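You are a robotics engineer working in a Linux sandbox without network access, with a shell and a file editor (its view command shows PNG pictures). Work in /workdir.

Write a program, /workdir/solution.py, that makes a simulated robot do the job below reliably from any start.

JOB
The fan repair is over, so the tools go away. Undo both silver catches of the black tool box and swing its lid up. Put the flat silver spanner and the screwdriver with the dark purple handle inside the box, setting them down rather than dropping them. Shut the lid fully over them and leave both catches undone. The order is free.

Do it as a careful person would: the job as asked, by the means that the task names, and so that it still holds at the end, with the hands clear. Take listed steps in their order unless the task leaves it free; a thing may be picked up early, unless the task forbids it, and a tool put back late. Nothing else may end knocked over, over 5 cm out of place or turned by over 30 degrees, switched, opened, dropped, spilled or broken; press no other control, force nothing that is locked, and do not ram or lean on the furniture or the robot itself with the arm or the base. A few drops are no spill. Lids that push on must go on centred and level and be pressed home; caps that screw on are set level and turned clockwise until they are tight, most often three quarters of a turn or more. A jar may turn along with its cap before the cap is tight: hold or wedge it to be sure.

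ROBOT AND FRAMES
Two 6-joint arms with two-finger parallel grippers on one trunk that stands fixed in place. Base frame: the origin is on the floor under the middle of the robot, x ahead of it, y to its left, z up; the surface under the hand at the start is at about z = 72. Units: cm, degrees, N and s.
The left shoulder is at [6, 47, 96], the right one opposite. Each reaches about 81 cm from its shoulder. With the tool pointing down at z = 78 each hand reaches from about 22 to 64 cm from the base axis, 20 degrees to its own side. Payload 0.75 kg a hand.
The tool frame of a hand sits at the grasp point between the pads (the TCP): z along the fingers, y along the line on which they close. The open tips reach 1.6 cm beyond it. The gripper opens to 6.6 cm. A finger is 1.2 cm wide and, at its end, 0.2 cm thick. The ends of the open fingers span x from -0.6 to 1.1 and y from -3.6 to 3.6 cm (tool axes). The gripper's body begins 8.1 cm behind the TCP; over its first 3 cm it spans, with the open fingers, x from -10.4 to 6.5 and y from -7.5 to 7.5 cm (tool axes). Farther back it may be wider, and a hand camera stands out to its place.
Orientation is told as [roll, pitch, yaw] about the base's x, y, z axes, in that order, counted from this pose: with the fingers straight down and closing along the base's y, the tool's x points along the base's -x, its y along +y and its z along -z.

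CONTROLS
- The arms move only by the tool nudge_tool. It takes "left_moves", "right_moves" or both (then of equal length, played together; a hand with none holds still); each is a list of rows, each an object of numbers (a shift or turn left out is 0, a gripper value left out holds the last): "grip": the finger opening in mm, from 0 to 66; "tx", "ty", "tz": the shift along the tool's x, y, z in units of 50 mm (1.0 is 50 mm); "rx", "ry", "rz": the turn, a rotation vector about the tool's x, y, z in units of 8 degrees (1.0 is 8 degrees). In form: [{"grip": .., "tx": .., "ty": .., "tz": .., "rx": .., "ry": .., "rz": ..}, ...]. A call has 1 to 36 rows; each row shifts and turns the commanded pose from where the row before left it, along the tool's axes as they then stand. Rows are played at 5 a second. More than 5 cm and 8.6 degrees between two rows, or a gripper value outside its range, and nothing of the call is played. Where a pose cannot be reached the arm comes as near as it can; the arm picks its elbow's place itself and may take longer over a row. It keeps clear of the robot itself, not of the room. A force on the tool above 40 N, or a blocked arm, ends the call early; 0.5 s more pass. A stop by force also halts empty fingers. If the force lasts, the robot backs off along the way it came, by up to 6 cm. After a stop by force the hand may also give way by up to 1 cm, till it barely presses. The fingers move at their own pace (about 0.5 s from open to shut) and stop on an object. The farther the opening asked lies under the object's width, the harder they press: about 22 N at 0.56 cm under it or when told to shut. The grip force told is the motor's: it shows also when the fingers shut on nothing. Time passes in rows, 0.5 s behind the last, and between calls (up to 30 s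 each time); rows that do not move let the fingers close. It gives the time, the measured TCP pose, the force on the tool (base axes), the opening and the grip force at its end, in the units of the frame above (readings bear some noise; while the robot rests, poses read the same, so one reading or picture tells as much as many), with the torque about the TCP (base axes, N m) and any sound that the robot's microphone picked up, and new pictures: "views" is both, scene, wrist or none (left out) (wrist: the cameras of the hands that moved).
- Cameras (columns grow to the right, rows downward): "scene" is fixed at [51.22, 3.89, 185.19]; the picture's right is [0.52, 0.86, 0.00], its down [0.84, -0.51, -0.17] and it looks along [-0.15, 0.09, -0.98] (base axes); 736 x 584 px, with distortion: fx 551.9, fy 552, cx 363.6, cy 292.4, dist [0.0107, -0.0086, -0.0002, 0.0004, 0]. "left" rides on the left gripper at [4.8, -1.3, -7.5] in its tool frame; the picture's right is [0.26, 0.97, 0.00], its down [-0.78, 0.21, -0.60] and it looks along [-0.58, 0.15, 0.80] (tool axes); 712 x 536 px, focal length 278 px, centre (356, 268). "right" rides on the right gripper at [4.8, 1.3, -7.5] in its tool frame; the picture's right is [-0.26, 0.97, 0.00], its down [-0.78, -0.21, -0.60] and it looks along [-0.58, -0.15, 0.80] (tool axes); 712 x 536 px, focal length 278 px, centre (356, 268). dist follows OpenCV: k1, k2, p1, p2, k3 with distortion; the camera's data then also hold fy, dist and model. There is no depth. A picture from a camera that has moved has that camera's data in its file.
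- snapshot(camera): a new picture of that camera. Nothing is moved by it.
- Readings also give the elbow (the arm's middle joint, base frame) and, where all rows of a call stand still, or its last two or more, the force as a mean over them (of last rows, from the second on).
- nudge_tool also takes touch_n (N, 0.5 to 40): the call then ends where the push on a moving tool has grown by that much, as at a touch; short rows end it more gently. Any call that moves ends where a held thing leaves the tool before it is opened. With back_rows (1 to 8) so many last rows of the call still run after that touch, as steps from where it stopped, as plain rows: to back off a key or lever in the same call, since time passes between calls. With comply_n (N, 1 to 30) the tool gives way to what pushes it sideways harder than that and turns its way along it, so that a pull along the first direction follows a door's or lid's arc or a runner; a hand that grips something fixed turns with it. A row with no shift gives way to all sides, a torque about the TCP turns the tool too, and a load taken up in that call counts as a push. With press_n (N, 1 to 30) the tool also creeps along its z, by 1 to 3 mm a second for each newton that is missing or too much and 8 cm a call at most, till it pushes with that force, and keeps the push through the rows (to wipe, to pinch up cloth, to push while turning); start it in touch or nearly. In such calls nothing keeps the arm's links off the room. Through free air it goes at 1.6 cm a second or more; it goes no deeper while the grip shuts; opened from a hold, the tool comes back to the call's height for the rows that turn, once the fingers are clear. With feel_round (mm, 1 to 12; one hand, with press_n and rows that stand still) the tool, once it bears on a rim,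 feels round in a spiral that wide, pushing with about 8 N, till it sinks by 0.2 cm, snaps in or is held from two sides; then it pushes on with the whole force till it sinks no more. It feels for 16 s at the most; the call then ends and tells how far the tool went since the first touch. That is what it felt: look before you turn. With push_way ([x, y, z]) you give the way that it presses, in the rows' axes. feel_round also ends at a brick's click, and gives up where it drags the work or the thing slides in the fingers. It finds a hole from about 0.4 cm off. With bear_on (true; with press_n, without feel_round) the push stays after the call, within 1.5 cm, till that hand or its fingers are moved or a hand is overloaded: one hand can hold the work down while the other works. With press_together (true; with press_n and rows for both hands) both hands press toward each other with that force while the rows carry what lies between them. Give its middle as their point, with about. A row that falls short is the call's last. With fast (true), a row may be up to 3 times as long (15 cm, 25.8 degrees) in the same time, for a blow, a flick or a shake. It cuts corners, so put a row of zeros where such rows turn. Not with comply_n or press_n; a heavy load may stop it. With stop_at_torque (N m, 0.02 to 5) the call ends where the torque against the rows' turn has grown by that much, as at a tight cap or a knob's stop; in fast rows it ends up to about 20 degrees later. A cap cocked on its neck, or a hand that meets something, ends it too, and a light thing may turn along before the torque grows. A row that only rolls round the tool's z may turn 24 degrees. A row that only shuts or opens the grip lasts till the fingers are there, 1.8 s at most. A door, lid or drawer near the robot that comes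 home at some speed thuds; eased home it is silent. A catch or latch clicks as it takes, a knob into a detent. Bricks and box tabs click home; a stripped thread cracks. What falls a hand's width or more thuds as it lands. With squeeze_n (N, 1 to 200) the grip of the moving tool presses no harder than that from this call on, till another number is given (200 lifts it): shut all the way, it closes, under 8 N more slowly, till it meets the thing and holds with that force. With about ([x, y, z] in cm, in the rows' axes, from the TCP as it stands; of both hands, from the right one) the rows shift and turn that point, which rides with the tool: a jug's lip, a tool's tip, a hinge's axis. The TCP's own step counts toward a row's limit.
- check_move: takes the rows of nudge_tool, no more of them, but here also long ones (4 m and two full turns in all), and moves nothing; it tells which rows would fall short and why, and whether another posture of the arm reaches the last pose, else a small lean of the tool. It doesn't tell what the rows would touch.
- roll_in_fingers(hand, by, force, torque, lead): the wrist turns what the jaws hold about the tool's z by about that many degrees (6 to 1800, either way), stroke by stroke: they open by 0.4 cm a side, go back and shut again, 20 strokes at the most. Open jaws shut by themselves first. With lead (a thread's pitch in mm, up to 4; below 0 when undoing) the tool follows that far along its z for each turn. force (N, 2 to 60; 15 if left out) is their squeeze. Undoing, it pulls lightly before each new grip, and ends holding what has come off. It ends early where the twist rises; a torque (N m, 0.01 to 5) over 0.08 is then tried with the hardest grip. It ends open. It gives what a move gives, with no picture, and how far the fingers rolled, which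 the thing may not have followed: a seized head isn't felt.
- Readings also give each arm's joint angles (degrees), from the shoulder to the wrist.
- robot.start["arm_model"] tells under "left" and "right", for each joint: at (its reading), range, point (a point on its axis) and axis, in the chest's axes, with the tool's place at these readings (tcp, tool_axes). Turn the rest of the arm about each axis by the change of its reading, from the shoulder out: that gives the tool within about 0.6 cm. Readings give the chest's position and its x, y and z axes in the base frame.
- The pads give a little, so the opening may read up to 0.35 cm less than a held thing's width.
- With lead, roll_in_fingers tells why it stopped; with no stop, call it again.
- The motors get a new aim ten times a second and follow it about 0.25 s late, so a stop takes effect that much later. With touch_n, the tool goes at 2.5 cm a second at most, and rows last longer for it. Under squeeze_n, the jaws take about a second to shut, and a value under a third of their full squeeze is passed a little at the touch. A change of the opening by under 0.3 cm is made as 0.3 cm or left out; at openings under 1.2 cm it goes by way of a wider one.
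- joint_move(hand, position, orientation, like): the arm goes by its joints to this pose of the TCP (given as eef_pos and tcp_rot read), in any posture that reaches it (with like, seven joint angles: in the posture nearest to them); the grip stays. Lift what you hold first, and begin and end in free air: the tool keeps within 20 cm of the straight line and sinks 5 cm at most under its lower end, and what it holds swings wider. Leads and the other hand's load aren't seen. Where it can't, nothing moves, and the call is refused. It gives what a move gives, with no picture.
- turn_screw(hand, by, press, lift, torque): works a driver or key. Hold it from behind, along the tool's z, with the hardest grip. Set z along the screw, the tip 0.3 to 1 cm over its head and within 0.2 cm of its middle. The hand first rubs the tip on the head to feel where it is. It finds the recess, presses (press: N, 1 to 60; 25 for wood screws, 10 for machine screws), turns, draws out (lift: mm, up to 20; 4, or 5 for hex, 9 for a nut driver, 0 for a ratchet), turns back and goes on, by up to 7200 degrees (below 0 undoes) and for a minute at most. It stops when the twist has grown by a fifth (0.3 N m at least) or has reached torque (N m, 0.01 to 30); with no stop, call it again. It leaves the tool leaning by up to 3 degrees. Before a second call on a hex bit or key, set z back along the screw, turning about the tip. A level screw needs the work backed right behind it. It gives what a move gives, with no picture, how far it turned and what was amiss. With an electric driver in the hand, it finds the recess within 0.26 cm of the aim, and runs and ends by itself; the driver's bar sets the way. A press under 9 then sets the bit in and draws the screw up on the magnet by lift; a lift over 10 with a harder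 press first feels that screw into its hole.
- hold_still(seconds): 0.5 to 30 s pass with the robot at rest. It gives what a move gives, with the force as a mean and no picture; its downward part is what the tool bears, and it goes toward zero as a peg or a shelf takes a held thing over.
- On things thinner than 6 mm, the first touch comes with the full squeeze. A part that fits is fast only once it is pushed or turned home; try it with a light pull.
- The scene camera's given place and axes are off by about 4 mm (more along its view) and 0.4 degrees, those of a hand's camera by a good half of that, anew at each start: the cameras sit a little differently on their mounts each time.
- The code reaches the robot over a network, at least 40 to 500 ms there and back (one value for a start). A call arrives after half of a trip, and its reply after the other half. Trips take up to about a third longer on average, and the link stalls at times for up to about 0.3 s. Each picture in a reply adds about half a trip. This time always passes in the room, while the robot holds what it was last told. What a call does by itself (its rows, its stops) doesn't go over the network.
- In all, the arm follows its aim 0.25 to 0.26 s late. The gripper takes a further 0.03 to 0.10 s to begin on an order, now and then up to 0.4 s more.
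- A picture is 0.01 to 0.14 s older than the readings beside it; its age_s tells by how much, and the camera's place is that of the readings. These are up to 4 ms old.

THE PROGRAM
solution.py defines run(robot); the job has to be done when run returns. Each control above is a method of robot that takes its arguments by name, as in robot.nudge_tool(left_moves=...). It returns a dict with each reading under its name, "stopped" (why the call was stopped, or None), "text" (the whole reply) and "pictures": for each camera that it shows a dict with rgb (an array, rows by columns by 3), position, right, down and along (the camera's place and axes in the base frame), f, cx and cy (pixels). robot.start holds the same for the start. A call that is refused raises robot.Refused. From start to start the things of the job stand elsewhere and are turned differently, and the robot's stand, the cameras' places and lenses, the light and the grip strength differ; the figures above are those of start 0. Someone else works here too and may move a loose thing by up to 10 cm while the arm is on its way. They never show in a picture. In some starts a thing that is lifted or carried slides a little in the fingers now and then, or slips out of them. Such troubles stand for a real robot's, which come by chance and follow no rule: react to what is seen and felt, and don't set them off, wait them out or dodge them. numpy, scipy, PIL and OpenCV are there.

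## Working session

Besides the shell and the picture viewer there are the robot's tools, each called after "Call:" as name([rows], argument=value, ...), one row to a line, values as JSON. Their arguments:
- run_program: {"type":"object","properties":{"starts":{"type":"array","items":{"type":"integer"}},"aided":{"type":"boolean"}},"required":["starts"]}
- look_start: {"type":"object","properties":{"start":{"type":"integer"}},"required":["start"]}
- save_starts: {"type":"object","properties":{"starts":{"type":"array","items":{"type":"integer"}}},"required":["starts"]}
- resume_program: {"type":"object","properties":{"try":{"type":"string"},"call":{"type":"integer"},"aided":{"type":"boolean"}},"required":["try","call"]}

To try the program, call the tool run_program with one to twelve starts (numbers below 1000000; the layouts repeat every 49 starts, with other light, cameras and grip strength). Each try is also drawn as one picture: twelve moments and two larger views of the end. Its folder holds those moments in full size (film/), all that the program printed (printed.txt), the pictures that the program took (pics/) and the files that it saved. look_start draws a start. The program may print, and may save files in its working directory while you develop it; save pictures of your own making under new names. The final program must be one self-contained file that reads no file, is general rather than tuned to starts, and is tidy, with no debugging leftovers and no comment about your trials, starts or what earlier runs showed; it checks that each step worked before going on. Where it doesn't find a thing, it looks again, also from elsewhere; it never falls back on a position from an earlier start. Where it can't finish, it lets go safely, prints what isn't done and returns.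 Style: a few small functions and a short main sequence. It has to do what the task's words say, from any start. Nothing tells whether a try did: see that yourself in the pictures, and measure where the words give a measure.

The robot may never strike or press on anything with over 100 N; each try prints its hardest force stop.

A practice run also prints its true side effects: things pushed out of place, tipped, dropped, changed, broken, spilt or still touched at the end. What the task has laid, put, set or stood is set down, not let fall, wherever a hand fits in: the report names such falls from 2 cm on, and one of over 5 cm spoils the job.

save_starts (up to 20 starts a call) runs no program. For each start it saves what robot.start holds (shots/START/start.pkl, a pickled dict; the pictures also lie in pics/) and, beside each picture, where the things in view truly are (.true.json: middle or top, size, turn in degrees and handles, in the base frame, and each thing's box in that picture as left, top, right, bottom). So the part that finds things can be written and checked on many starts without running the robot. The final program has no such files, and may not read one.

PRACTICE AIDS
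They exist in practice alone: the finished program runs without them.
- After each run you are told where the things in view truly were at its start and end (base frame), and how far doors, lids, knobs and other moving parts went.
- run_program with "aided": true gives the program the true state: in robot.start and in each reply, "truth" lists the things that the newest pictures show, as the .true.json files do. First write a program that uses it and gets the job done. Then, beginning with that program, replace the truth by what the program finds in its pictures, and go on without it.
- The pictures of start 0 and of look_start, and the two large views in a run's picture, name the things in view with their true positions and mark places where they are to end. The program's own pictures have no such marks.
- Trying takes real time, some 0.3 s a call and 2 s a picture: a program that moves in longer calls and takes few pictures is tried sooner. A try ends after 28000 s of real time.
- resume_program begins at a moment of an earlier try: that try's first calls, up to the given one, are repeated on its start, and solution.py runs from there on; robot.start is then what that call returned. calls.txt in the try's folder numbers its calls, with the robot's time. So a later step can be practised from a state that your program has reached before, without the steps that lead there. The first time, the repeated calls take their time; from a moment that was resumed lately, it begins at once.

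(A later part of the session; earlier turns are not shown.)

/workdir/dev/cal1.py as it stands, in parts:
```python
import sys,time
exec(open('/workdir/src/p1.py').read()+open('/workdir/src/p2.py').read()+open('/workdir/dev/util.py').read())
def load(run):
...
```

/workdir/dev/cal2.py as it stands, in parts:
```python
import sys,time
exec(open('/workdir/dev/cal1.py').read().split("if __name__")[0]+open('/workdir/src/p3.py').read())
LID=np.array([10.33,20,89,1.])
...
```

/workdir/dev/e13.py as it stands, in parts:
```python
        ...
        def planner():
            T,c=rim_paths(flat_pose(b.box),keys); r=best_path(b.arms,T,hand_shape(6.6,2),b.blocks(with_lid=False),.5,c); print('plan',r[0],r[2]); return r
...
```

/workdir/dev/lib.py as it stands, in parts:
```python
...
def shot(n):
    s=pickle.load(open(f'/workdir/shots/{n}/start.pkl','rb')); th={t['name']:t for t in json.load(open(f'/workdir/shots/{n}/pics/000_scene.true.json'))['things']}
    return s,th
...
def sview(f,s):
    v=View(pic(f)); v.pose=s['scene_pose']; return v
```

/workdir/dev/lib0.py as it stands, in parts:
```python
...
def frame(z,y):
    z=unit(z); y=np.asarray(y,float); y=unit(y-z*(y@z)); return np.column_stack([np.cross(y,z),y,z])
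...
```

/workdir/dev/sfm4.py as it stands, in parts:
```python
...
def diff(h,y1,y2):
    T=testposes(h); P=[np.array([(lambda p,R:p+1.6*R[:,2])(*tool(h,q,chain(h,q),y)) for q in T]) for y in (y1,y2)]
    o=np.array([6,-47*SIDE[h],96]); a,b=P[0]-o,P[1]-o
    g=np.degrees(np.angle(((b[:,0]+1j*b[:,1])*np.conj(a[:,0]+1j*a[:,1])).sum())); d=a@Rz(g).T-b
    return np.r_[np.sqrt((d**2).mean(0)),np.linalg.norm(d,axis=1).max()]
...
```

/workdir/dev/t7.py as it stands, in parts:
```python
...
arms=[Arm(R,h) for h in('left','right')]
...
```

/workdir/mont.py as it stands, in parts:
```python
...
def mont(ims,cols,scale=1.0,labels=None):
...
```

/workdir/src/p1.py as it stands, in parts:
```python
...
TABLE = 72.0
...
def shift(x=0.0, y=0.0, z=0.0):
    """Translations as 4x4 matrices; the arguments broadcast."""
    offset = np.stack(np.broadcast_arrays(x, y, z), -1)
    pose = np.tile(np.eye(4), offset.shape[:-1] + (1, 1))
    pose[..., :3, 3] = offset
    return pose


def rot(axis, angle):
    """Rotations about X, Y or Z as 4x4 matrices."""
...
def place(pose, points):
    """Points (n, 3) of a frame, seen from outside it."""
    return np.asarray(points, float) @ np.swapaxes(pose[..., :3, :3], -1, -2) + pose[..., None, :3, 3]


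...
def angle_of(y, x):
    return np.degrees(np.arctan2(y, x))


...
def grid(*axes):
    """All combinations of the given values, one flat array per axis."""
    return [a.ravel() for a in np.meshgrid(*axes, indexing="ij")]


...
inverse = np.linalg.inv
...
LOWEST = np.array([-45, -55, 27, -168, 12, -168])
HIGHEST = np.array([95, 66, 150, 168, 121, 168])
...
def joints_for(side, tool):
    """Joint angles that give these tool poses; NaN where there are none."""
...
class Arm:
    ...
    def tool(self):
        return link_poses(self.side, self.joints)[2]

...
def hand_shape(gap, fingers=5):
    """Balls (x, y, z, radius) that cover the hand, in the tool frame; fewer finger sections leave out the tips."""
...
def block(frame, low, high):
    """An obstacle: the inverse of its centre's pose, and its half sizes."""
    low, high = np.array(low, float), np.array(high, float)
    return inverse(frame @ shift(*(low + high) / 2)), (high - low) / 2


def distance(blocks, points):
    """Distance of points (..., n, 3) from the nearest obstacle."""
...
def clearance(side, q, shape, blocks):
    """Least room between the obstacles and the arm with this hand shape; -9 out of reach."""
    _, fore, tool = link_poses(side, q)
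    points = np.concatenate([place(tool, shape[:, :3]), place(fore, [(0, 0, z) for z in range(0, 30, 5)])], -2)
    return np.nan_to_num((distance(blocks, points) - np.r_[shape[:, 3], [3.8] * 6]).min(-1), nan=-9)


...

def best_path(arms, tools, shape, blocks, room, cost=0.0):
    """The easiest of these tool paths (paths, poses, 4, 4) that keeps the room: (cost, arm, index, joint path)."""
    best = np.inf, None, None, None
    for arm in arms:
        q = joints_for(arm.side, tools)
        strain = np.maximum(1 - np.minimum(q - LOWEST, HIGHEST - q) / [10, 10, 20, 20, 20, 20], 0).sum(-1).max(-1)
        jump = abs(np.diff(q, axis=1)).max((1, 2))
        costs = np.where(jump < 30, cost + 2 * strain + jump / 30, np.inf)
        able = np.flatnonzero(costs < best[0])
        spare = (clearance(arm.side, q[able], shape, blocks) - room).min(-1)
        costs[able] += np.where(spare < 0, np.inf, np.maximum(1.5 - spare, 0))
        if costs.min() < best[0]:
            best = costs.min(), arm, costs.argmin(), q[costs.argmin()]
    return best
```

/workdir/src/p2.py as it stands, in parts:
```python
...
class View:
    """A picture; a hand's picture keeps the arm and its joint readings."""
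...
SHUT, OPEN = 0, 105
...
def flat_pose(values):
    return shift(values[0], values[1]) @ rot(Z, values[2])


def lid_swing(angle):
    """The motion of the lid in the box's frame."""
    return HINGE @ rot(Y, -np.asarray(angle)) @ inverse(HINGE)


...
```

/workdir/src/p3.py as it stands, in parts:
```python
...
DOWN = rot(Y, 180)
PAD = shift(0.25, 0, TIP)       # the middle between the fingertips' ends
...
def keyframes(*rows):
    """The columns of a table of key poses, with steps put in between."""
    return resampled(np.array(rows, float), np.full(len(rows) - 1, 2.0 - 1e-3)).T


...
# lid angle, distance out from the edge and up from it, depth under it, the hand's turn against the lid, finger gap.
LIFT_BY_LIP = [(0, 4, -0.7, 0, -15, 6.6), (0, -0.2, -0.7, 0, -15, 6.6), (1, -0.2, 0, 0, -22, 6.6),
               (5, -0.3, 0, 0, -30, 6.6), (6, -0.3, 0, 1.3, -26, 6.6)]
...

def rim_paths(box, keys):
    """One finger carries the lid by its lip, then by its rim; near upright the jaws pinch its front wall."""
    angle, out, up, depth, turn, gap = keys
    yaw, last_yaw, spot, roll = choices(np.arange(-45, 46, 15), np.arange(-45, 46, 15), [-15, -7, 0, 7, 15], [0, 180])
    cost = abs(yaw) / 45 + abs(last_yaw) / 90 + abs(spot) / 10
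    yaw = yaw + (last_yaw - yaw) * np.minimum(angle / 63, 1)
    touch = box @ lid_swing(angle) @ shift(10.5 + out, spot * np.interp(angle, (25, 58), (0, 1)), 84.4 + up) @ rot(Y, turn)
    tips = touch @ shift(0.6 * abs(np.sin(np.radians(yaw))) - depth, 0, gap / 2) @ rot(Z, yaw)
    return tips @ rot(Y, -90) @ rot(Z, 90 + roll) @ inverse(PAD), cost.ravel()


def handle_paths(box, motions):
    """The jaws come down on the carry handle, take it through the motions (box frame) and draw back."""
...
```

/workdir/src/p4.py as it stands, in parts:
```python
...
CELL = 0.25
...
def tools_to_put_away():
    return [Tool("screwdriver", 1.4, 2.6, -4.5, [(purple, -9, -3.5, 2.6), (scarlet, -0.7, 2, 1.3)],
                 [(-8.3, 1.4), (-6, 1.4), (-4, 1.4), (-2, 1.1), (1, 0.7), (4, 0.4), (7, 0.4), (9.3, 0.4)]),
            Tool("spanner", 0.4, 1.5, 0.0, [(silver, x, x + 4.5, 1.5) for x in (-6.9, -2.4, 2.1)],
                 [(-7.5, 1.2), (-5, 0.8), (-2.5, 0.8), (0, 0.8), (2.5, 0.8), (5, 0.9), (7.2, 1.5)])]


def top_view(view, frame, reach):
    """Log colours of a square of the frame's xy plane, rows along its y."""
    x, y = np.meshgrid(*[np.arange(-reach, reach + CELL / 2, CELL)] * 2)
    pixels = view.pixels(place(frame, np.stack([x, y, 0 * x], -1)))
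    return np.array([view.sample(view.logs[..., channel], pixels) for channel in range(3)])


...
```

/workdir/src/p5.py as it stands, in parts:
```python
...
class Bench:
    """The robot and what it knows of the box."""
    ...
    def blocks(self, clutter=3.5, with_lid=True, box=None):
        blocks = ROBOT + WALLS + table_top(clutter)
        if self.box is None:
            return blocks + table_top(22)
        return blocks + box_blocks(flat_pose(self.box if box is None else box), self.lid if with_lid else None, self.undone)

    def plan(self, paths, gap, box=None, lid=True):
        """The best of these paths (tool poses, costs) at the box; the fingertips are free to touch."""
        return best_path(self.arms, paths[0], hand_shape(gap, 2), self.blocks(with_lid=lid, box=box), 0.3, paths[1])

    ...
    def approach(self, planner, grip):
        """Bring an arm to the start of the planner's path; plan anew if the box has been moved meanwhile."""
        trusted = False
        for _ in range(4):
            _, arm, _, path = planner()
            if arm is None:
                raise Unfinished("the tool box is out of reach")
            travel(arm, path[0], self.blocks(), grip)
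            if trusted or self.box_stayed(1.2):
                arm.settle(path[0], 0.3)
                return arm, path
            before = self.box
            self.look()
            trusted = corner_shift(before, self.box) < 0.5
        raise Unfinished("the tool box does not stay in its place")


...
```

```bash
cd /workdir && python - <<'E'
import re
s=open('src/p3.py').read()
a=s.index('LIFT_BY_LIP = ['); b=s.index('def rim_paths')
s=s[:a]+'''LIFT_BY_LIP = [(0, 4, -0.7, 0, -15, 6.6), (0, -0.2, -0.7, 0, -15, 6.6), (1, -0.2, 0, 0, -22, 6.6), (5, -0.3, 0, 0, -28, 6.6)]
SWING_BY_RIM = [(8, -0.3, 0, 1.2, -18, 6.6), (15, -0.3, 0, 1.8, -10, 6.6), (27, -0.3, 0, 2, 5, 6.6),
                (40, -0.1, 0, 2, 22, 6.6), (50, 0.1, 0, 2, 35, 5), (52, 0.5, 1, 2, 42, 0), (57, 0.4, 0.55, 2, 55, 0),
                (62, 0.3, 0.2, 2, 70, 0), *[(angle, -0.1, 0, 2.2, 84, 0) for angle in (67, 80, 92, 104)],
                (104, -2.1, 0, 2.2, 84, 4), (104, -2.1, 0, -3.5, 84, 4)]
LOWER_BY_LIP = [(4, 0, 0, 0, -23, 6.6), (2.3, 0.9, 0, 0, -22, 6.6), (2.3, 5, 0, 0, -20, 6.6)]


'''+s[b:]
open('src/p3.py','w').write(s)
s=open('src/p1.py').read()
a=s.index('def best_path')
s=s[:a]+'''def path_costs(arm, tools, shape, blocks, room=0.3):
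    """How hard these tool paths (paths, poses, 4, 4) are on the arm; infinite where the reach or the room is lacking."""
    q = joints_for(arm.side, tools)
    strain = np.maximum(1 - np.minimum(q - LOWEST, HIGHEST - q) / [10, 10, 20, 20, 20, 20], 0).sum(-1).max(-1)
    jump = abs(np.diff(q, axis=1)).max((1, 2))
    costs = np.where(jump < 30, 2 * strain + jump / 30, np.inf)
    spare = clearance(arm.side, q[jump < 30], shape, blocks).min(-1) - room
    costs[jump < 30] += np.where(spare < 0, np.inf, np.maximum(1.5 - spare, 0))
    return costs


def best_path(arms, tools, cost, shape, blocks):
    """The easiest of these tool paths as (cost, arm, joint path); no arm if none can be followed."""
    costs = cost + np.array([path_costs(arm, tools, shape, blocks) for arm in arms])
    hand, index = np.unravel_index(costs.argmin(), costs.shape)
    return costs.min(), arms[hand] if costs.min() < np.inf else None, joints_for(arms[hand].side, tools[index])
'''
open('src/p1.py','w').write(s)
s=open('src/p5.py').read()
s=s.replace("best_path(self.arms, paths[0], hand_shape(gap, 2), self.blocks(with_lid=lid, box=box), 0.3, paths[1])","best_path(self.arms, *paths, hand_shape(gap, 2), self.blocks(with_lid=lid, box=box))")
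s=s.replace("_, arm, _, path = planner()","_, arm, path = planner()")
open('src/p5.py','w').write(s)
E
cat dev/t17.py; cat > dev/t19.py <<'E'
exec(open('/workdir/dev/lib.py').read())
def bench_for(n):
    s,th=shot(n)
    class R: start=s
    b=Bench(R); t=th['tool box']; b.box=np.array([*t['centre'][:2],t['yaw']-90.]); b.home=b.box
    return b,s,th
if __name__=='__main__':
  for n in range(40):
    b,s,th=bench_for(n); b.undone=[-1,1]; B=flat_pose(b.box); t=time.time()
    o=[b.plan(handle_paths(B,lid_swing(np.linspace(0,103,21))),5.5,lid=False)]+[b.plan(rim_paths(B,keyframes(*T)),6.6,lid=False) for T in (LIFT_BY_LIP+SWING_BY_RIM,SWING_BY_RIM[::-1]+LOWER_BY_LIP)]
    print(n,b.box,[(round(float(c),2),a and a.hand[0]) for c,a,_ in o],round(time.time()-t,1))
E
python dev/t19.py
```

```text
exec(open('/workdir/dev/t7.py').read().split("if __name__")[0])
for n in (6,12,16,20,24,26,29):
    b=Bench(R); b.box=b.home=tb(n); b.box[2]=wrapped(b.box[2]); o=[]; t=time.time()
    for side in sorted((-1,1),key=lambda side:catch_plan(b,side,b.box)[0]):
        if not catch_plan(b,side,b.box)[1]:
            g=reachable_place(b,side); o.append((side,g-b.home,f(b.plan(fork_paths(b.box,g),6.6)))); b.box=g
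        o.append(f(catch_plan(b,side,b.box))); b.undone.append(side)
    o.append(f(b.plan(fork_paths(b.box,b.home),6.6))); b.box=b.home
    o.append(f(b.plan(handle_paths(flat_pose(b.box), lid_swing(np.linspace(0, 103, 21))), 5.5, lid=False)))
    print(n,b.home,*o,round(time.time()-t,1))
0 [  45.9  -10.  -180. ] [(inf, None), (2.27, 'r'), (0.49, 'r')] 0.3
1 [  45.9   -6.2 -186. ] [(inf, None), (2.43, 'r'), (0.65, 'r')] 0.2
2 [  45.9   -5.  -180. ] [(inf, None), (2.99, 'r'), (1.2, 'r')] 0.2
3 [  45.6   -7.4 -182. ] [(inf, None), (2.38, 'r'), (0.45, 'r')] 0.2
4 [  50.9   -5.  -180. ] [(inf, None), (1.3, 'r'), (1.3, 'r')] 0.1
5 [  50.5   -9.1 -176. ] [(inf, None), (1.42, 'r'), (1.42, 'r')] 0.1
6 [46.7 -7.8  4. ] [(3.87, 'r'), (inf, None), (inf, None)] 0.1
7 [  45.6  -16.8 -177. ] [(inf, None), (2.52, 'r'), (0.91, 'r')] 0.2
8 [  52.1   -2.8 -171. ] [(inf, None), (2.28, 'l'), (2.28, 'l')] 0.1
9 [  50.9   -5.  -180. ] [(inf, None), (1.3, 'r'), (1.3, 'r')] 0.1
10 [  51.2  -13.4 -183. ] [(inf, None), (0.56, 'r'), (0.56, 'r')] 0.1
11 [  50.9   -5.  -180. ] [(inf, None), (1.3, 'r'), (1.3, 'r')] 0.1
12 [45.6 -5.2  6. ] [(3.27, 'l'), (inf, None), (inf, None)] 0.1
13 [  50.9   -5.  -180. ] [(inf, None), (1.3, 'r'), (1.3, 'r')] 0.1
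14 [  47.4   -4.6 -181. ] [(inf, None), (1.43, 'r'), (1.1, 'r')] 0.2
15 [  48.1  -10.3 -181. ] [(inf, None), (0.52, 'r'), (0.52, 'r')] 0.1
16 [47.5 -2.  11. ] [(2.85, 'l'), (inf, None), (inf, None)] 0.1
17 [  55.9   -5.  -180. ] [(inf, None), (2.43, 'r'), (2.43, 'r')] 0.1
18 [  50.9   -5.  -180. ] [(inf, None), (1.3, 'r'), (1.3, 'r')] 0.1
19 [  50.9    0.  -180. ] [(inf, None), (2.12, 'l'), (2.12, 'l')] 0.1
20 [ 42.6 -26.5 -54. ] [(1.98, 'r'), (1.24, 'r'), (1.11, 'r')] 0.3
21 [  55.9    0.  -180. ] [(inf, None), (3.78, 'l'), (3.78, 'l')] 0.1
22 [  51.3   -6.1 -180. ] [(inf, None), (1.31, 'r'), (1.31, 'r')] 0.1
23 [  53.8  -11.7 -174. ] [(inf, None), (2.2, 'r'), (2.2, 'r')] 0.1
24 [44.7 -4.5  0. ] [(4.0, 'l'), (inf, None), (inf, None)] 0.1
25 [  56.1   -7.6 -181. ] [(inf, None), (2.61, 'r'), (2.61, 'r')] 0.1
26 [ 48.6 -19.1  -4. ] [(3.05, 'r'), (inf, None), (inf, None)] 0.1
27 [  47.1   -9.5 -183. ] [(inf, None), (1.1, 'r'), (0.47, 'r')] 0.2
28 [  50.9    0.  -180. ] [(inf, None), (2.12, 'l'), (2.12, 'l')] 0.1
29 [46.9  4.3 -9. ] [(3.0, 'r'), (inf, None), (inf, None)] 0.1
30 [  55.9    0.  -180. ] [(inf, None), (3.78, 'l'), (3.78, 'l')] 0.1
31 [  48.    -1.9 -191. ] [(inf, None), (1.06, 'r'), (1.06, 'r')] 0.1
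32 [  48.8    1.8 -168. ] [(inf, None), (1.07, 'l'), (1.07, 'l')] 0.1
33 [  51.9  -11.3 -173. ] [(inf, None), (1.31, 'r'), (1.31, 'r')] 0.1
34 [  45.9   -2.  -183. ] [(inf, None), (2.85, 'r'), (0.79, 'r')] 0.2
35 [  51.9  -14.4 -181. ] [(inf, None), (0.62, 'r'), (0.62, 'r')] 0.1
36 [  55.9    0.  -180. ] [(inf, None), (3.78, 'l'), (3.78, 'l')] 0.1
37 [  50.9   -5.  -180. ] [(inf, None), (1.3, 'r'), (1.3, 'r')] 0.1
38 [  46.5   -1.  -182. ] [(inf, None), (2.35, 'r'), (1.14, 'r')] 0.2
39 [  55.9    0.  -180. ] [(inf, None), (3.78, 'l'), (3.78, 'l')] 0.1
```

```bash
cd /workdir && cat > src/p45.py <<'E'
# ---------------------------------------------------------------- paths at the tools

HOLDS = np.transpose(grid(np.arange(-40, 41, 10), [0, 180]))      # the hand's lean along a tool, and its flip
ROLLS = np.arange(-30, 31, 10)                                    # its roll about the tool


class Surface:
    """A level surface with spots (x, y, heading) to lay tools on. Knows how far its points are from other things."""
    REACH = 50

    def __init__(self, view, frame, xs, ys):
        self.frame, self.spots = frame, frame @ flat_pose(grid(xs, ys, np.arange(0, 360, 15)))
        logs = np.nan_to_num(top_view(view, frame, self.REACH))
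        light = logs.mean(0)
        tint = logs - light
        usual = np.array([np.median(self.lookup(channel, self.spots[:, :3, 3])) for channel in tint])
        odd = np.linalg.norm(tint - usual[:, None, None], axis=0) > 0.2
        odd |= cv2.morphologyEx(light, cv2.MORPH_TOPHAT, np.ones((17, 17))) > 0.4
        odd = cv2.morphologyEx(odd.astype(np.uint8), cv2.MORPH_OPEN, np.ones((2, 2)))
        self.room = CELL * cv2.distanceTransform(1 - odd, cv2.DIST_L2, 5)

    def lookup(self, image, points):
        cells = (place(inverse(self.frame), points) + self.REACH) / CELL
        return map_coordinates(image, [cells[..., 1], cells[..., 0]], order=1, mode="nearest")

    def crowding(self, poses, shape):
        """How deep a shape at these poses reaches into other things, which count as the rarer the taller."""
        points = place(poses, shape[:, :3])
        likely = np.clip(1 - (points[..., 2] - shape[:, 3] - self.frame[2, 3]) / 8, 0, 1)
        return (likely * np.maximum(shape[:, 3] + 0.7 - self.lookup(self.room, points), 0)).sum(-1)


def hand_paths(tool, rests, hold, roll):
    """The hand comes along its own axis to a tool that rests at these poses, until a fingertip is down."""
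    lean, flip = hold
    (lean_sin, roll_sin), (lean_cos, roll_cos) = np.sin(np.radians([lean, roll])), np.cos(np.radians([lean, roll]))
    sink = ((tool.height - (tool.width / 2 + 0.2) * abs(roll_sin)) / roll_cos - 0.6 * abs(lean_sin)) / lean_cos
    grasp = rests @ shift(tool.balance, 0, tool.height) @ rot(X, roll) @ rot(Y, lean) @ rot(Z, flip)
    return grasp[..., None, :, :] @ shift(z=np.array([15, 10, 6, 2.5, 0]) - sink) @ DOWN @ inverse(PAD)


def held_shape(tool, hold):
    """The tool's balls in the frame of the hand that holds it."""
    in_hand = inverse(hand_paths(tool, np.eye(4), hold, 0)[-1]) @ shift(z=tool.height)
    return np.c_[place(in_hand, tool.shape[:, :3]), tool.shape[:, 3]]


def handling_costs(arms, tool, rests, rolls, blocks, surface=None):
    """The cost (arms, holds, rests, rolls) of taking a tool up or setting it down."""
    costs = np.zeros((len(arms), len(HOLDS), len(rests), len(rolls)))
    for (i, hold), (j, roll) in itertools.product(enumerate(HOLDS), enumerate(rolls)):
        paths, hand = hand_paths(tool, rests, hold, roll), hand_shape(tool.width + 1.2)
        costs[:, i, :, j] = [path_costs(arm, paths[:, ::2], np.vstack([hand, held_shape(tool, hold)]), blocks) for arm in arms]
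        costs[:, i, :, j] += (hold[0] / 30) ** 2 + (roll / 25) ** 2 + (surface.crowding(paths[:, -1], hand) / 3 if surface else 0)
    return costs


def free_spots(surface, tool, blocks, count=250):
    """The least crowded spots where the tool fits between the obstacles, and their costs."""
    poses = surface.spots @ shift(z=tool.height)
    fits = (distance(blocks, place(poses, tool.shape[:, :3])) - tool.shape[:, 3]).min(-1) > 0.6
    costs = np.where(fits, surface.crowding(poses, tool.shape), np.inf)
    best = np.argsort(costs + np.random.default_rng(2).uniform(0, 0.5, len(costs)))[:count]
    return surface.spots[best], costs[best]


E
ls src; cat > dev/t20.py <<'E'
exec(open('/workdir/dev/t19.py').read().split("if __name__")[0])
ims=[]
for run,f in (('017_start0','072'),('017_start6','121'),('017_start21','077'),):
    s=st(f'runs/{run}/s3.pkl'); v=sview(f'runs/{run}/pics/{f}_scene.png',s)
    S=Surface(v,flat_pose(s['box'])@shift(z=72.4),np.arange(-7,7.1),np.arange(-12,12.1,1.5))
    ims.append(cv2.cvtColor(np.clip(S.room[100:300,140:260].T*50,0,255).astype(np.uint8),cv2.COLOR_GRAY2BGR))
    ims[-1]=cv2.resize(ims[-1],None,fx=2,fy=2)
for n in (0,6,14,20,26,33):
    b,s,th=bench_for(n); v=View(s['pictures']['scene']); S=Surface(v,shift(35,10,72),np.arange(-11,12,3),np.arange(-40,41,4))
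    ims.append(cv2.cvtColor(np.clip(S.room[::-1,100:340].T[::-1]*50,0,255).astype(np.uint8),cv2.COLOR_GRAY2BGR))
cv2.imwrite('v/a.png',mont(ims,3,1))
E
python dev/t20.py
```

```text
p1.py
p2.py
p3.py
p4.py
p45.py
p5.py
```

View /workdir/v/a.png

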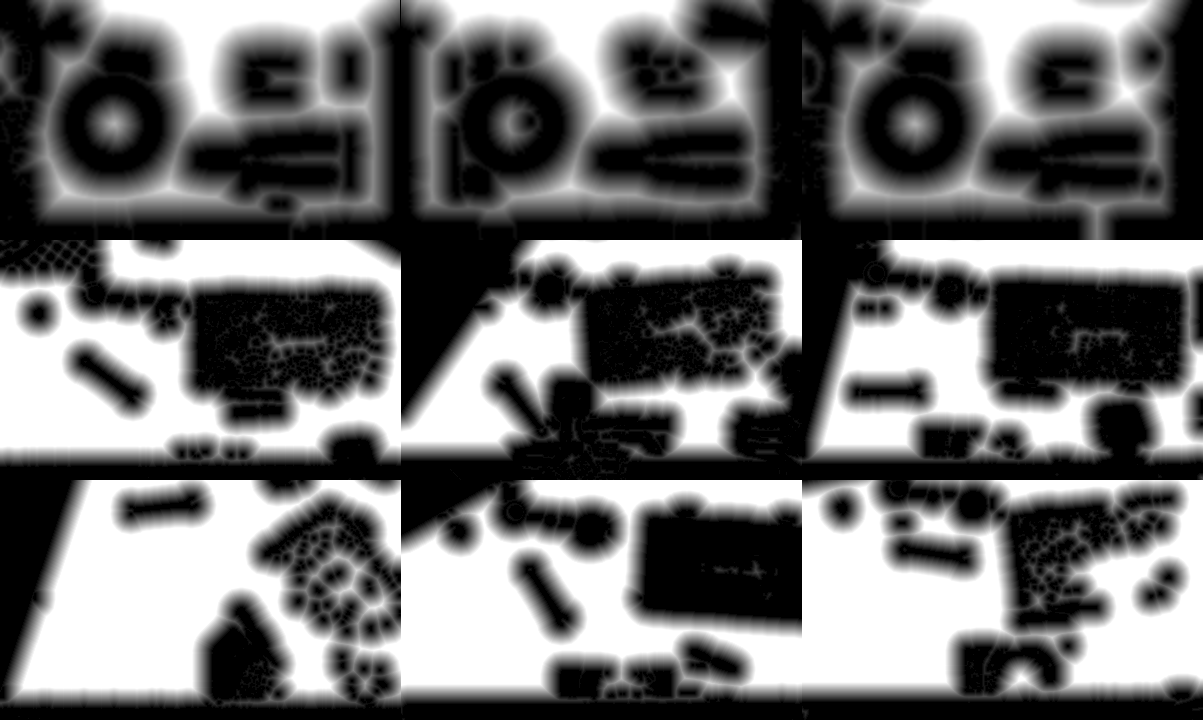

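```bash
cd /workdir && cat > dev/t21.py <<'E'
exec(open('/workdir/dev/t19.py').read().split("if __name__")[0])
import copy
s=st('runs/017_start0/s3.pkl'); v=sview('runs/017_start0/pics/072_scene.png',s)
S0=Surface(v,flat_pose(s['box'])@shift(z=72.4),np.arange(-7,7.1),np.arange(-12,12.1,1.5))
def floor(b):
    S=copy.copy(S0); S.frame=flat_pose(b.box)@shift(z=72.4); S.spots=S.frame@inverse(S0.frame)@S0.spots; return S
def contents(B): return [block(B,(-7.6,4.3,72),(-3.6,11.5,79))],[block(B,(1.7,-1,72),(7.4,16.3,73.7)),block(B,(-4.8,-15.8,72),(4.8,-6.2,74.8))]
def spot_of(th,tool):
    t=th['spanner' if tool.name=='spanner' else 'cross-head screwdriver']; return np.array([*t['centre'][:2],t['yaw']])
if __name__=='__main__':
  for n in map(int,sys.argv[1:]):
    b,s,th=bench_for(n); b.undone=[-1,1]; b.lid=OPEN; B=flat_pose(b.box); S=floor(b); blocks=b.blocks(-5)
    for tool in tools_to_put_away():
        t=time.time(); rest=flat_pose(spot_of(th,tool))@shift(z=TABLE)
        take=handling_costs(b.arms,tool,rest[None],ROLLS if tool.name!='spanner' else [0],blocks)
        spots,c=free_spots(S,tool,blocks); put=handling_costs(b.arms,tool,spots,ROLLS,blocks,S)+c[:,None]
        tot=take.min((2,3))+put.min((2,3)); a,h=np.unravel_index(tot.argmin(),tot.shape); k,r=np.unravel_index(put[a,h].argmin(),put[a,h].shape)
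        P=inverse(B)@spots[k]; H=hand_paths(tool,spots[k],HOLDS[h],ROLLS[r]); sh=np.vstack([hand_shape(tool.width+1.2),held_shape(tool,HOLDS[h])])
        cl=[(distance(x,place(H,sh[:,:3]))-sh[:,3]).min() for x in contents(B)]
        print(n,tool.name[:4],'take',take.min((1,2,3)),'put',put.min((1,2,3)),'tot %.1f'%tot.min(),'lr'[a],HOLDS[h],ROLLS[r],'at',P[:2,3],round(angle_of(P[1,0],P[0,0])),'crowd %.1f/%.1f'%(c[k],c.max()),np.array(cl),'%.1fs'%(time.time()-t))
E
(python dev/t21.py $(seq 0 19) > /tmp/a.txt & python dev/t21.py $(seq 20 39) > /tmp/b.txt; wait); cat /tmp/a.txt /tmp/b.txt
```

```text
0 scre take [ inf 2.44] put [8.17 0.68] tot 3.3 r [ 10 180] 10 at [-2.  6.] 90 crowd 0.1/2.4 [-0.98  0.96] 2.9s
0 span take [0.66  inf] put [8.22 0.7 ] tot 9.2 l [-20   0] -30 at [ 1.  -1.5] 150 crowd 0.0/2.5 [ 1.   -0.25] 2.9s
1 scre take [0.82  inf] put [6.73 0.69] tot 9.1 l [ 30 180] -10 at [-1.  -4.5] -75 crowd 1.4/2.4 [-0.35 -1.16] 2.8s
1 span take [0.71  inf] put [5.32 0.7 ] tot 9.5 l [-20 180] 10 at [-3.  -4.5] 120 crowd 1.8/2.5 [ 1.1  -2.16] 2.8s
2 scre take [inf inf] put [4.49 0.88] tot inf l [-40   0] 10 at [-2.  6.] 90 crowd 0.1/2.4 [0.62 0.38] 2.8s
2 span take [0.69  inf] put [4.66 1.08] tot 7.2 l [-20 180] 20 at [-3.  0.] 75 crowd 1.5/2.5 [ 1.04 -1.13] 2.7s
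3 scre take [1.79 2.47] put [7.08 0.68] tot 4.3 r [  0 180] 10 at [-2.  6.] 90 crowd 0.1/2.4 [-0.14  0.98] 2.8s
3 span take [0.81  inf] put [5.63 0.7 ] tot 6.6 l [-20   0] -20 at [-0.  -1.5] 150 crowd 0.0/2.5 [0.85 0.14] 2.7s
4 scre take [1.45 1.52] put [8.16 1.93] tot 3.9 r [10  0] 10 at [-2.  6.] 90 crowd 0.1/2.4 [-1.08  0.96] 2.0s
4 span take [2.22  inf] put [8.09 1.76] tot 10.4 l [-20   0] -30 at [ 1.  -1.5] 150 crowd 0.0/2.5 [ 1.   -0.25] 2.0s
5 scre take [0.74 2.75] put [ inf 0.88] tot 5.5 r [ 30 180] 10 at [-2.   4.5] 75 crowd 0.0/2.4 [-1.57  0.86] 2.4s
5 span take [0.53  inf] put [12.42  1.15] tot inf l [-40   0] -30 at [-1.  6.] 90 crowd 0.0/2.5 [-1.44  0.92] 2.3s
6 scre take [inf inf] put [5.5  7.65] tot inf l [-40   0] 0 at [-1.  -1.5] -90 crowd 1.0/2.4 [-1.7 -1.4] 3.2s
6 span take [1.02  inf] put [ 4.81 11.56] tot 5.8 l [ 20 180] 0 at [0. 6.] 105 crowd 0.0/2.4 [-1.   -0.96] 2.9s
7 scre take [0.67  inf] put [ inf 0.71] tot inf l [-40   0] -30 at [-1.  6.] 90 crowd 0.0/2.4 [-0.42  0.41] 3.2s
7 span take [0.68  inf] put [ inf 0.72] tot inf l [-40   0] -30 at [-1.  6.] 90 crowd 0.0/2.5 [-1.44  0.92] 3.1s
8 scre take [1.08 4.01] put [7.22 3.84] tot 8.9 r [-20   0] -10 at [-1.  -1.5] -90 crowd 1.0/2.4 [-0.94 -1.16] 1.6s
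8 span take [0.66  inf] put [5.75 3.46] tot 9.7 l [  0 180] 30 at [ 0. -3.] 15 crowd 1.4/2.5 [ 6.74 -1.13] 1.6s
9 scre take [3.22 4.13] put [8.16 1.93] tot 6.9 r [ 30 180] 10 at [-2.   4.5] 75 crowd 0.0/2.4 [-1.57  0.86] 2.0s
9 span take [0.54  inf] put [8.09 1.76] tot 10.1 l [  0 180] 30 at [ 0. -3.] 15 crowd 1.4/2.5 [ 6.74 -1.13] 2.0s
10 scre take [2.24 1.85] put [ inf 0.67] tot 2.7 r [ 10 180] 10 at [-2.  6.] 90 crowd 0.1/2.4 [-0.98  0.96] 2.7s
10 span take [0.65  inf] put [ inf 0.69] tot inf l [-40   0] -30 at [-1.  6.] 90 crowd 0.0/2.5 [-1.44  0.92] 2.6s
11 scre take [1.51 1.34] put [8.16 1.93] tot 3.5 r [ 20 180] 10 at [-2.  6.] 75 crowd 0.0/2.4 [-1.84  0.88] 2.1s
11 span take [inf inf] put [8.09 1.76] tot inf l [-40   0] -30 at [0. 0.] 135 crowd 1.8/2.5 [-1.83 -1.06] 2.1s
12 scre take [inf inf] put [3.69 7.43] tot inf l [-40   0] 0 at [-1.  -1.5] -90 crowd 1.0/2.4 [-1.7 -1.4] 3.5s
12 span take [5.22  inf] put [ 2.98 11.61] tot 11.1 l [-30   0] 0 at [-2.  3.] -105 crowd 0.1/2.4 [-1.38  0.56] 3.1s
13 scre take [1.17  inf] put [8.16 1.93] tot 10.4 l [-30   0] -20 at [-2.   1.5] 135 crowd 1.7/2.4 [-1.13 -0.26] 2.0s
13 span take [0.65  inf] put [8.09 1.76] tot 9.9 l [0 0] -30 at [ 0. -3.] -165 crowd 0.9/2.5 [ 6.74 -0.91] 2.1s
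14 scre take [ inf 7.18] put [5.67 0.89] tot 12.3 r [ 40 180] 0 at [-1.   4.5] 90 crowd 0.9/2.4 [-1.7 -0. ] 2.5s
14 span take [1.02  inf] put [5.03 1.22] tot 6.1 l [ 20 180] 10 at [-0.  -1.5] -30 crowd 0.0/2.5 [0.9  0.14] 2.5s
15 scre take [2.05 1.17] put [ inf 0.67] tot 2.1 r [ 10 180] 10 at [-2.  6.] 90 crowd 0.1/2.4 [-0.98  0.96] 2.8s
15 span take [0.65  inf] put [12.27  0.69] tot inf l [-40   0] -30 at [-1.  6.] 90 crowd 0.0/2.5 [-1.44  0.92] 2.6s
16 scre take [inf inf] put [3.06  inf] tot inf l [-40   0] 0 at [ 0.  -4.5] -90 crowd 1.4/2.4 [-0.7 -1.4] 3.1s
16 span take [1.7 inf] put [2.3 inf] tot 4.1 l [-20   0] 0 at [0.  4.5] -90 crowd 0.0/2.5 [-0.15 -0.31] 2.7s
17 scre take [2.85 1.92] put [ inf 4.64] tot 7.2 r [20  0] 10 at [-1.  6.] 90 crowd 0.0/2.4 [-0.95  0.  ] 1.2s
17 span take [0.5 inf] put [ inf 3.98] tot inf l [-40   0] -30 at [-1.  6.] 90 crowd 0.0/2.5 [-1.44  0.92] 1.2s
18 scre take [1.03 1.37] put [8.16 1.93] tot 4.6 r [-10   0] -20 at [ 1.  -1.5] -45 crowd 0.5/2.4 [-2.33  0.47] 1.9s
18 span take [0.68  inf] put [8.09 1.76] tot 10.9 l [  0 180] 30 at [ 0. -3.] 15 crowd 1.4/2.5 [ 6.74 -1.13] 2.0s
19 scre take [2.56 2.82] put [4.46 3.87] tot 6.7 r [ 20 180] 10 at [-1.  6.] 90 crowd 0.0/2.4 [-0.94 -0.01] 1.7s
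19 span take [0.51  inf] put [4.5  3.43] tot 5.4 l [-20   0] -10 at [ 0.  -1.5] 150 crowd 0.0/2.5 [0.75 0.14] 1.7s
20 scre take [1.09  inf] put [ inf 0.81] tot inf l [-40   0] -30 at [-1.  6.] 90 crowd 0.0/2.4 [-0.42  0.41] 3.1s
20 span take [inf inf] put [ inf 0.77] tot inf l [-40   0] -30 at [-1.  6.] 90 crowd 0.0/2.5 [-1.44  0.92] 2.9s
21 scre take [0.65  inf] put [8.84 6.33] tot 10.6 l [-30   0] -20 at [-2.   1.5] 135 crowd 1.7/2.4 [-1.13 -0.26] 1.0s
21 span take [0.64  inf] put [8.41 6.39] tot inf l [-40   0] -30 at [0. 0.] 135 crowd 1.8/2.5 [-1.83 -1.06] 1.0s
22 scre take [0.89 0.44] put [10.89  1.73] tot 2.3 r [10  0] 10 at [-2.  6.] 90 crowd 0.1/2.4 [-1.08  0.96] 2.0s
22 span take [0.47  inf] put [8.65 1.58] tot 10.1 l [-30   0] -20 at [ 1.  -1.5] 135 crowd 0.9/2.5 [-0.58 -0.43] 2.1s
23 scre take [1.98 0.61] put [inf 1.3] tot 2.0 r [10  0] 10 at [-2.  6.] 90 crowd 0.1/2.4 [-1.08  0.96] 2.2s
23 span take [0.42  inf] put [ inf 1.25] tot inf l [-40   0] -30 at [-1.  6.] 90 crowd 0.0/2.5 [-1.44  0.92] 2.1s
24 scre take [inf inf] put [4.02 4.81] tot inf l [-40   0] 0 at [-1.  -1.5] -90 crowd 1.0/2.4 [-1.7 -1.4] 3.5s
24 span take [0.64  inf] put [2.98 4.01] tot 4.4 l [ 20 180] 0 at [0.  4.5] 90 crowd 0.2/2.5 [-0.15 -0.31] 3.2s
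25 scre take [0.56 0.5 ] put [ inf 3.51] tot 5.0 r [0 0] -10 at [-2.   7.5] -105 crowd 0.7/2.4 [-1.02 -0.27] 1.5s
25 span take [0.46  inf] put [ inf 3.13] tot inf l [-40   0] -30 at [-1.  6.] 90 crowd 0.0/2.5 [-1.44  0.92] 1.5s
26 scre take [inf inf] put [ inf 2.35] tot inf l [-40   0] -30 at [-1.  6.] 90 crowd 0.0/2.4 [-0.42  0.41] 3.0s
26 span take [0.46  inf] put [ inf 2.49] tot inf l [-40   0] -30 at [-1.  6.] 90 crowd 0.0/2.5 [-1.44  0.92] 2.7s
27 scre take [3.54 3.35] put [9.07 0.68] tot 6.6 r [ 30 180] 0 at [-0.   4.5] 90 crowd 0.9/2.4 [-0.7 -0.5] 2.7s
27 span take [0.5 inf] put [8.6 0.7] tot 11.2 l [-30   0] -20 at [ 1.  -1.5] 135 crowd 0.9/2.5 [-0.58 -0.43] 2.7s
28 scre take [2.24  inf] put [4.46 3.87] tot 9.0 l [20  0] -10 at [ 0.  -4.5] -90 crowd 1.4/2.4 [ 2.29 -1.16] 1.8s
28 span take [0.61  inf] put [4.5  3.43] tot 6.9 l [20  0] -20 at [-2.   1.5] -105 crowd 1.2/2.5 [ 1.58 -0.99] 1.8s
29 scre take [inf inf] put [ inf 4.79] tot inf l [-40   0] -30 at [-1.  6.] 90 crowd 0.0/2.4 [-0.42  0.41] 3.1s
29 span take [0.51  inf] put [ inf 4.74] tot inf l [-40   0] -30 at [-1.  6.] 90 crowd 0.0/2.5 [-1.44  0.92] 2.7s
30 scre take [0.41 0.5 ] put [8.84 6.33] tot 6.8 r [-10   0] -10 at [1. 6.] -75 crowd 0.1/2.4 [-0.25 -0.39] 1.0s
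30 span take [0.48  inf] put [8.41 6.39] tot 9.9 l [-30   0] -20 at [ 1.  -1.5] 135 crowd 0.9/2.5 [-0.58 -0.43] 1.0s
31 scre take [0.71  inf] put [5.06 1.68] tot 6.8 l [-10 180] 20 at [-1.  3.] 75 crowd 1.7/2.4 [ 2.32 -0.34] 2.4s
31 span take [0.71  inf] put [4.47 1.52] tot 6.9 l [-20 180] 20 at [-2.   1.5] 75 crowd 1.1/2.5 [ 1.58 -0.89] 2.5s
32 scre take [1.14  inf] put [2.48 4.69] tot 4.8 l [ 20 180] -10 at [-1.  -4.5] -75 crowd 1.4/2.4 [-0.4  -1.16] 2.2s
32 span take [0.69  inf] put [2.93 3.99] tot 3.7 l [-10   0] -10 at [ 2.  -1.5] 135 crowd 0.0/2.5 [-0.59 -0.69] 2.1s
33 scre take [inf inf] put [ inf 0.87] tot inf l [-40   0] -30 at [-1.  6.] 90 crowd 0.0/2.4 [-0.42  0.41] 2.4s
33 span take [0.42  inf] put [ inf 1.05] tot inf l [-40   0] -30 at [-1.  6.] 90 crowd 0.0/2.5 [-1.44  0.92] 2.4s
34 scre take [2.29  inf] put [3.13 1.09] tot 7.0 l [-10 180] 20 at [-2.   4.5] 75 crowd 0.0/2.4 [1.11 0.88] 2.7s
34 span take [0.73  inf] put [3.47 1.21] tot 5.3 l [-10 180] 20 at [-3.  0.] 75 crowd 1.5/2.5 [ 1.05 -1.15] 2.7s
35 scre take [inf inf] put [ inf 0.66] tot inf l [-40   0] -30 at [-1.  6.] 90 crowd 0.0/2.4 [-0.42  0.41] 2.5s
35 span take [0.66  inf] put [ inf 0.68] tot inf l [-40   0] -30 at [-1.  6.] 90 crowd 0.0/2.5 [-1.44  0.92] 2.5s
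36 scre take [0.41 0.41] put [8.84 6.33] tot 6.8 r [-10   0] -10 at [1. 6.] -75 crowd 0.1/2.4 [-0.25 -0.39] 1.0s
36 span take [0.64  inf] put [8.41 6.39] tot 10.5 l [-30   0] -20 at [ 1.  -1.5] 135 crowd 0.9/2.5 [-0.58 -0.43] 1.0s
37 scre take [1.03 1.01] put [8.16 1.93] tot 3.3 r [10  0] 10 at [-2.  6.] 90 crowd 0.1/2.4 [-1.08  0.96] 2.0s
37 span take [1.73  inf] put [8.09 1.76] tot 10.4 l [ 20 180] 30 at [ 1.  -1.5] -30 crowd 0.0/2.5 [ 1.15 -0.25] 2.0s
38 scre take [1.31 1.76] put [2.91 1.65] tot 3.6 r [ 10 180] 10 at [-2.  6.] 90 crowd 0.1/2.4 [-0.98  0.96] 2.6s
38 span take [inf inf] put [3.29 1.64] tot inf l [-40   0] 0 at [0.  4.5] 90 crowd 0.2/2.5 [ 1.05 -0.45] 2.6s
39 scre take [1.52 2.36] put [8.84 6.33] tot 8.7 r [-10   0] -10 at [1. 6.] -75 crowd 0.1/2.4 [-0.25 -0.39] 1.0s
39 span take [0.68  inf] put [8.41 6.39] tot 9.9 l [-30   0] -20 at [ 1.  -1.5] 135 crowd 0.9/2.5 [-0.58 -0.43] 1.0s
```

```bash
cd /workdir && cat > dev/t22.py <<'E'
exec(open('/workdir/dev/t21.py').read().split("\nif __name__")[0])
HOLDS = np.transpose(grid(np.arange(-50, 51, 10), [0, 180]))
for n in map(int,sys.argv[1:]):
    b,s,th=bench_for(n); B=flat_pose(b.box); S=floor(b)
    for tool in tools_to_put_away():
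        t=time.time(); rest=flat_pose(spot_of(th,tool))@shift(z=TABLE); o=[]
        for b.undone,b.lid in (([],SHUT),([-1,1],SHUT),([-1,1],OPEN)):
            blocks=b.blocks(-.5)
            take=handling_costs(b.arms,tool,rest[None],np.arange(-50,51,10) if tool.name!='spanner' else [-10,0,10],blocks); o.append(take.min((1,2,3)))
        R=np.arange(-40,41,10); S.spots=S.frame@flat_pose(grid(np.arange(-6,6.1,1.5),np.arange(-10,10.1,2),np.arange(0,360,15)))
        spots,c=free_spots(S,tool,blocks,2000); put=handling_costs(b.arms,tool,spots[c<99],R,blocks,S)+c[c<99,None]
        tot=take.min((2,3))+put.min((2,3)); 
        print(n,tool.name[:4],'take',*o,'put',put.min((1,2,3)),'tot %.1f'%tot.min(),(c<99).sum(),'%.1fs'%(time.time()-t))
        for a in (0,1):
            h,k,r=np.unravel_index(put[a].argmin(),put[a].shape); P=inverse(B)@spots[k]
            if put[a].min()<99: print('    ','lr'[a],HOLDS[h],R[r],'at',P[:2,3],round(angle_of(P[1,0],P[0,0])),'crowd %.1f'%c[k])
E
(python dev/t22.py 2 6 11 12 14 16 20 > /tmp/a.txt & python dev/t22.py 24 26 29 33 35 38 > /tmp/b.txt; wait); cat /tmp/a.txt /tmp/b.txt
```

```text
2 scre take [inf inf] [inf inf] [inf inf] put [5.44 1.77] tot inf 846 11.8s
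     l [-30 180] 10 at [0. 6.] 90 crowd 0.0
     r [ 10 180] 10 at [-1.5  6. ] 75 crowd 0.0
24 scre take [inf inf] [inf inf] [inf inf] put [4.17 4.97] tot inf 846 12.6s
     l [ 30 180] 0 at [-1.5  6. ] 90 crowd 0.0
     r [-40   0] 10 at [-1.5  6. ] 90 crowd 0.0Traceback (most recent call last):
  File "/workdir/dev/t22.py", line 12, in <module>
    tot=take.min((2,3))+put.min((2,3));
                        ~~~~~~~^^^^^^^
    return umr_minimum(a, axis, None, out, keepdims, initial, where)
ValueError: zero-size array to reduction operation minimum which has no identity
Traceback (most recent call last):
  File "/workdir/dev/t22.py", line 12, in <module>
    tot=take.min((2,3))+put.min((2,3));
                        ~~~~~~~^^^^^^^
ValueError: zero-size array to reduction operation minimum which has no identity
```

```bash
cd /workdir && python - <<'E'
s=open('src/p45.py').read()
s=s.replace('''    costs = np.zeros((len(arms), len(HOLDS), len(rests), len(rolls)))
    for (i, hold), (j, roll) in itertools.product(enumerate(HOLDS), enumerate(rolls)):
        paths, hand = hand_paths(tool, rests, hold, roll), hand_shape(tool.width + 1.2)
''','''    costs = np.full((len(arms), len(HOLDS), len(rests), len(rolls)), np.inf)
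    hand, body = hand_shape(tool.width + 1.2), hand_shape(0, 0)
    for (i, hold), (j, roll) in itertools.product(enumerate(HOLDS), enumerate(rolls)):
        if (place(hand_paths(tool, np.eye(4), hold, roll)[-1], body[:, :3])[:, 2] - body[:, 3]).min() < 1.5:
            continue
        paths = hand_paths(tool, rests, hold, roll)
''')
open('src/p45.py','w').write(s)
E
sed -i 's/b.blocks(-.5)/b.blocks(-5)/' dev/t22.py
(python dev/t22.py 2 6 11 12 14 16 20 > /tmp/a.txt & python dev/t22.py 24 26 29 33 35 38 > /tmp/b.txt; wait); cat /tmp/a.txt /tmp/b.txt
```

```text
2 scre take [inf inf] [inf inf] [inf inf] put [4.76 0.95] tot inf 846 10.1s
     l [-20   0] 20 at [-1.5  4. ] 75 crowd 0.4
     r [0 0] 10 at [-1.5  6. ] 90 crowd 0.0
2 span take [0.69  inf] [0.69  inf] [0.69  inf] put [4.72 1.38] tot 7.2 932 9.8s
     l [-20   0] -20 at [0. 0.] 150 crowd 0.0
     r [-10   0] -10 at [-3.  2.] -120 crowd 0.4
6 scre take [2.85  inf] [2.85  inf] [5.94  inf] put [5.15 7.49] tot inf 856 9.8s
     l [-10   0] 0 at [-1.5  6. ] -90 crowd 0.5
     r [-10   0] 10 at [ 3. -6.] 60 crowd 3.6
6 span take [0.74  inf] [0.74  inf] [0.74  inf] put [4.81 9.5 ] tot 5.8 932 9.4s
     l [-20   0] 0 at [0. 6.] -75 crowd 0.0
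     r [-20   0] 0 at [ 0. -8.] 120 crowd 4.3
11 scre take [0.51 0.76] [1.51 1.34] [1.51 1.34] put [8.18 1.78] tot 3.1 846 6.8s
     l [-10   0] 10 at [ 3. -6.] 60 crowd 3.6
     r [ 20 180] 10 at [-1.5  6. ] 75 crowd 0.0
11 span take [1.17  inf] [1.17  inf] [1.17  inf] put [8.97 2.08] tot 10.8 932 6.6s
     l [-30   0] 0 at [-1.5 -4. ] 120 crowd 2.2
     r [-10 180] -10 at [-1.5  4. ] -90 crowd 0.4
12 scre take [3.23 3.57] [3.23 3.57] [inf inf] put [3.27 7.57] tot inf 860 9.9s
     l [-20   0] -20 at [ 1.5 -2. ] -45 crowd 0.0
     r [-10   0] 10 at [ 3. -6.] 60 crowd 3.6
12 span take [0.76  inf] [0.76  inf] [0.76  inf] put [3.45 9.5 ] tot 4.5 932 10.7s
     l [-20   0] 0 at [0. 4.] -90 crowd 0.4
     r [-20   0] 0 at [ 0. -8.] 120 crowd 4.3
14 scre take [2.46 2.59] [ inf 7.18] [ inf 7.18] put [5.66 0.95] tot 12.3 852 9.9s
     l [-30   0] 10 at [-1.5  4. ] 90 crowd 1.2
     r [10  0] 10 at [-1.5  6. ] 90 crowd 0.0
14 span take [0.76  inf] [0.76  inf] [0.76  inf] put [5.08 1.51] tot 6.3 932 10.0s
     l [-20   0] -10 at [ 0. -2.] 150 crowd 0.0
     r [  0 180] -10 at [-1.5  4. ] -90 crowd 0.4
16 scre take [2.38 3.  ] [2.38 3.  ] [inf inf] put [2.65  inf] tot inf 860 9.9s
     l [-20   0] -20 at [ 1.5 -2. ] -45 crowd 0.0
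16 span take [1.13  inf] [1.13  inf] [1.13  inf] put [2.75  inf] tot 4.0 932 9.8s
     l [-20   0] 0 at [-0.  4.] -90 crowd 0.4
20 scre take [0.5  0.41] [0.5  0.41] [1.09  inf] put [ inf 0.85] tot inf 846 12.2s
     r [0 0] 10 at [-1.5  6. ] 90 crowd 0.0
20 span take [2.34  inf] [2.34  inf] [2.34  inf] put [ inf 1.31] tot inf 932 12.2s
     r [-10   0] 0 at [0. 0.] -30 crowd 0.0
24 scre take [inf inf] [inf inf] [inf inf] put [4.17 4.97] tot inf 846 10.7s
     l [ 30 180] 0 at [-1.5  6. ] 90 crowd 0.0
     r [-40   0] 10 at [-1.5  6. ] 90 crowd 0.0
24 span take [0.64  inf] [0.64  inf] [0.64  inf] put [3.6  4.12] tot 4.3 932 10.6s
     l [-20   0] 0 at [0. 6.] -90 crowd 0.1
     r [-20   0] -20 at [ 0. -2.] 150 crowd 0.0
26 scre take [ inf 0.81] [ inf 0.81] [inf inf] put [ inf 2.44] tot inf 857 10.3s
     r [-20 180] 10 at [-1.5  6. ] 90 crowd 0.0
26 span take [0.46  inf] [0.46  inf] [0.46  inf] put [ inf 2.49] tot inf 932 9.7s
     r [-10   0] -10 at [0. 0.] 150 crowd 0.0
29 scre take [1.44 3.95] [1.44 3.95] [inf inf] put [ inf 4.96] tot inf 852 9.0s
     r [-30 180] -10 at [-1.5  6. ] 105 crowd 0.3
29 span take [0.51  inf] [0.51  inf] [0.51  inf] put [ inf 5.35] tot inf 932 9.2s
     r [10  0] 30 at [0. 0.] -30 crowd 0.0
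33 scre take [1.66 1.59] [5.98  inf] [5.98  inf] put [ inf 0.94] tot inf 867 7.8s
     r [10  0] 10 at [-1.5  6. ] 90 crowd 0.0
33 span take [0.42  inf] [0.42  inf] [0.42  inf] put [ inf 1.46] tot inf 932 8.1s
     r [0 0] -10 at [-1.5  4. ] -90 crowd 0.4
35 scre take [1.86 1.66] [inf inf] [inf inf] put [ inf 0.71] tot inf 853 8.7s
     r [  0 180] 10 at [-1.5  6. ] 90 crowd 0.0
35 span take [0.66  inf] [0.66  inf] [0.66  inf] put [ inf 1.32] tot inf 932 8.6s
     r [10  0] -10 at [-1.5  4. ] -90 crowd 0.4
38 scre take [1.16 1.18] [1.31 1.76] [1.31 1.76] put [2.77 1.5 ] tot 3.5 854 10.4s
     l [-20 180] 10 at [-1.5  6. ] 90 crowd 0.0
     r [ 20 180] 10 at [-1.5  6. ] 75 crowd 0.0
38 span take [0.67  inf] [0.67  inf] [0.67  inf] put [3.52 1.93] tot 4.9 932 10.6s
     l [-20   0] -10 at [ 0. -0.] 150 crowd 0.0
     r [-20   0] -10 at [-3.  2.] -105 crowd 0.4
```

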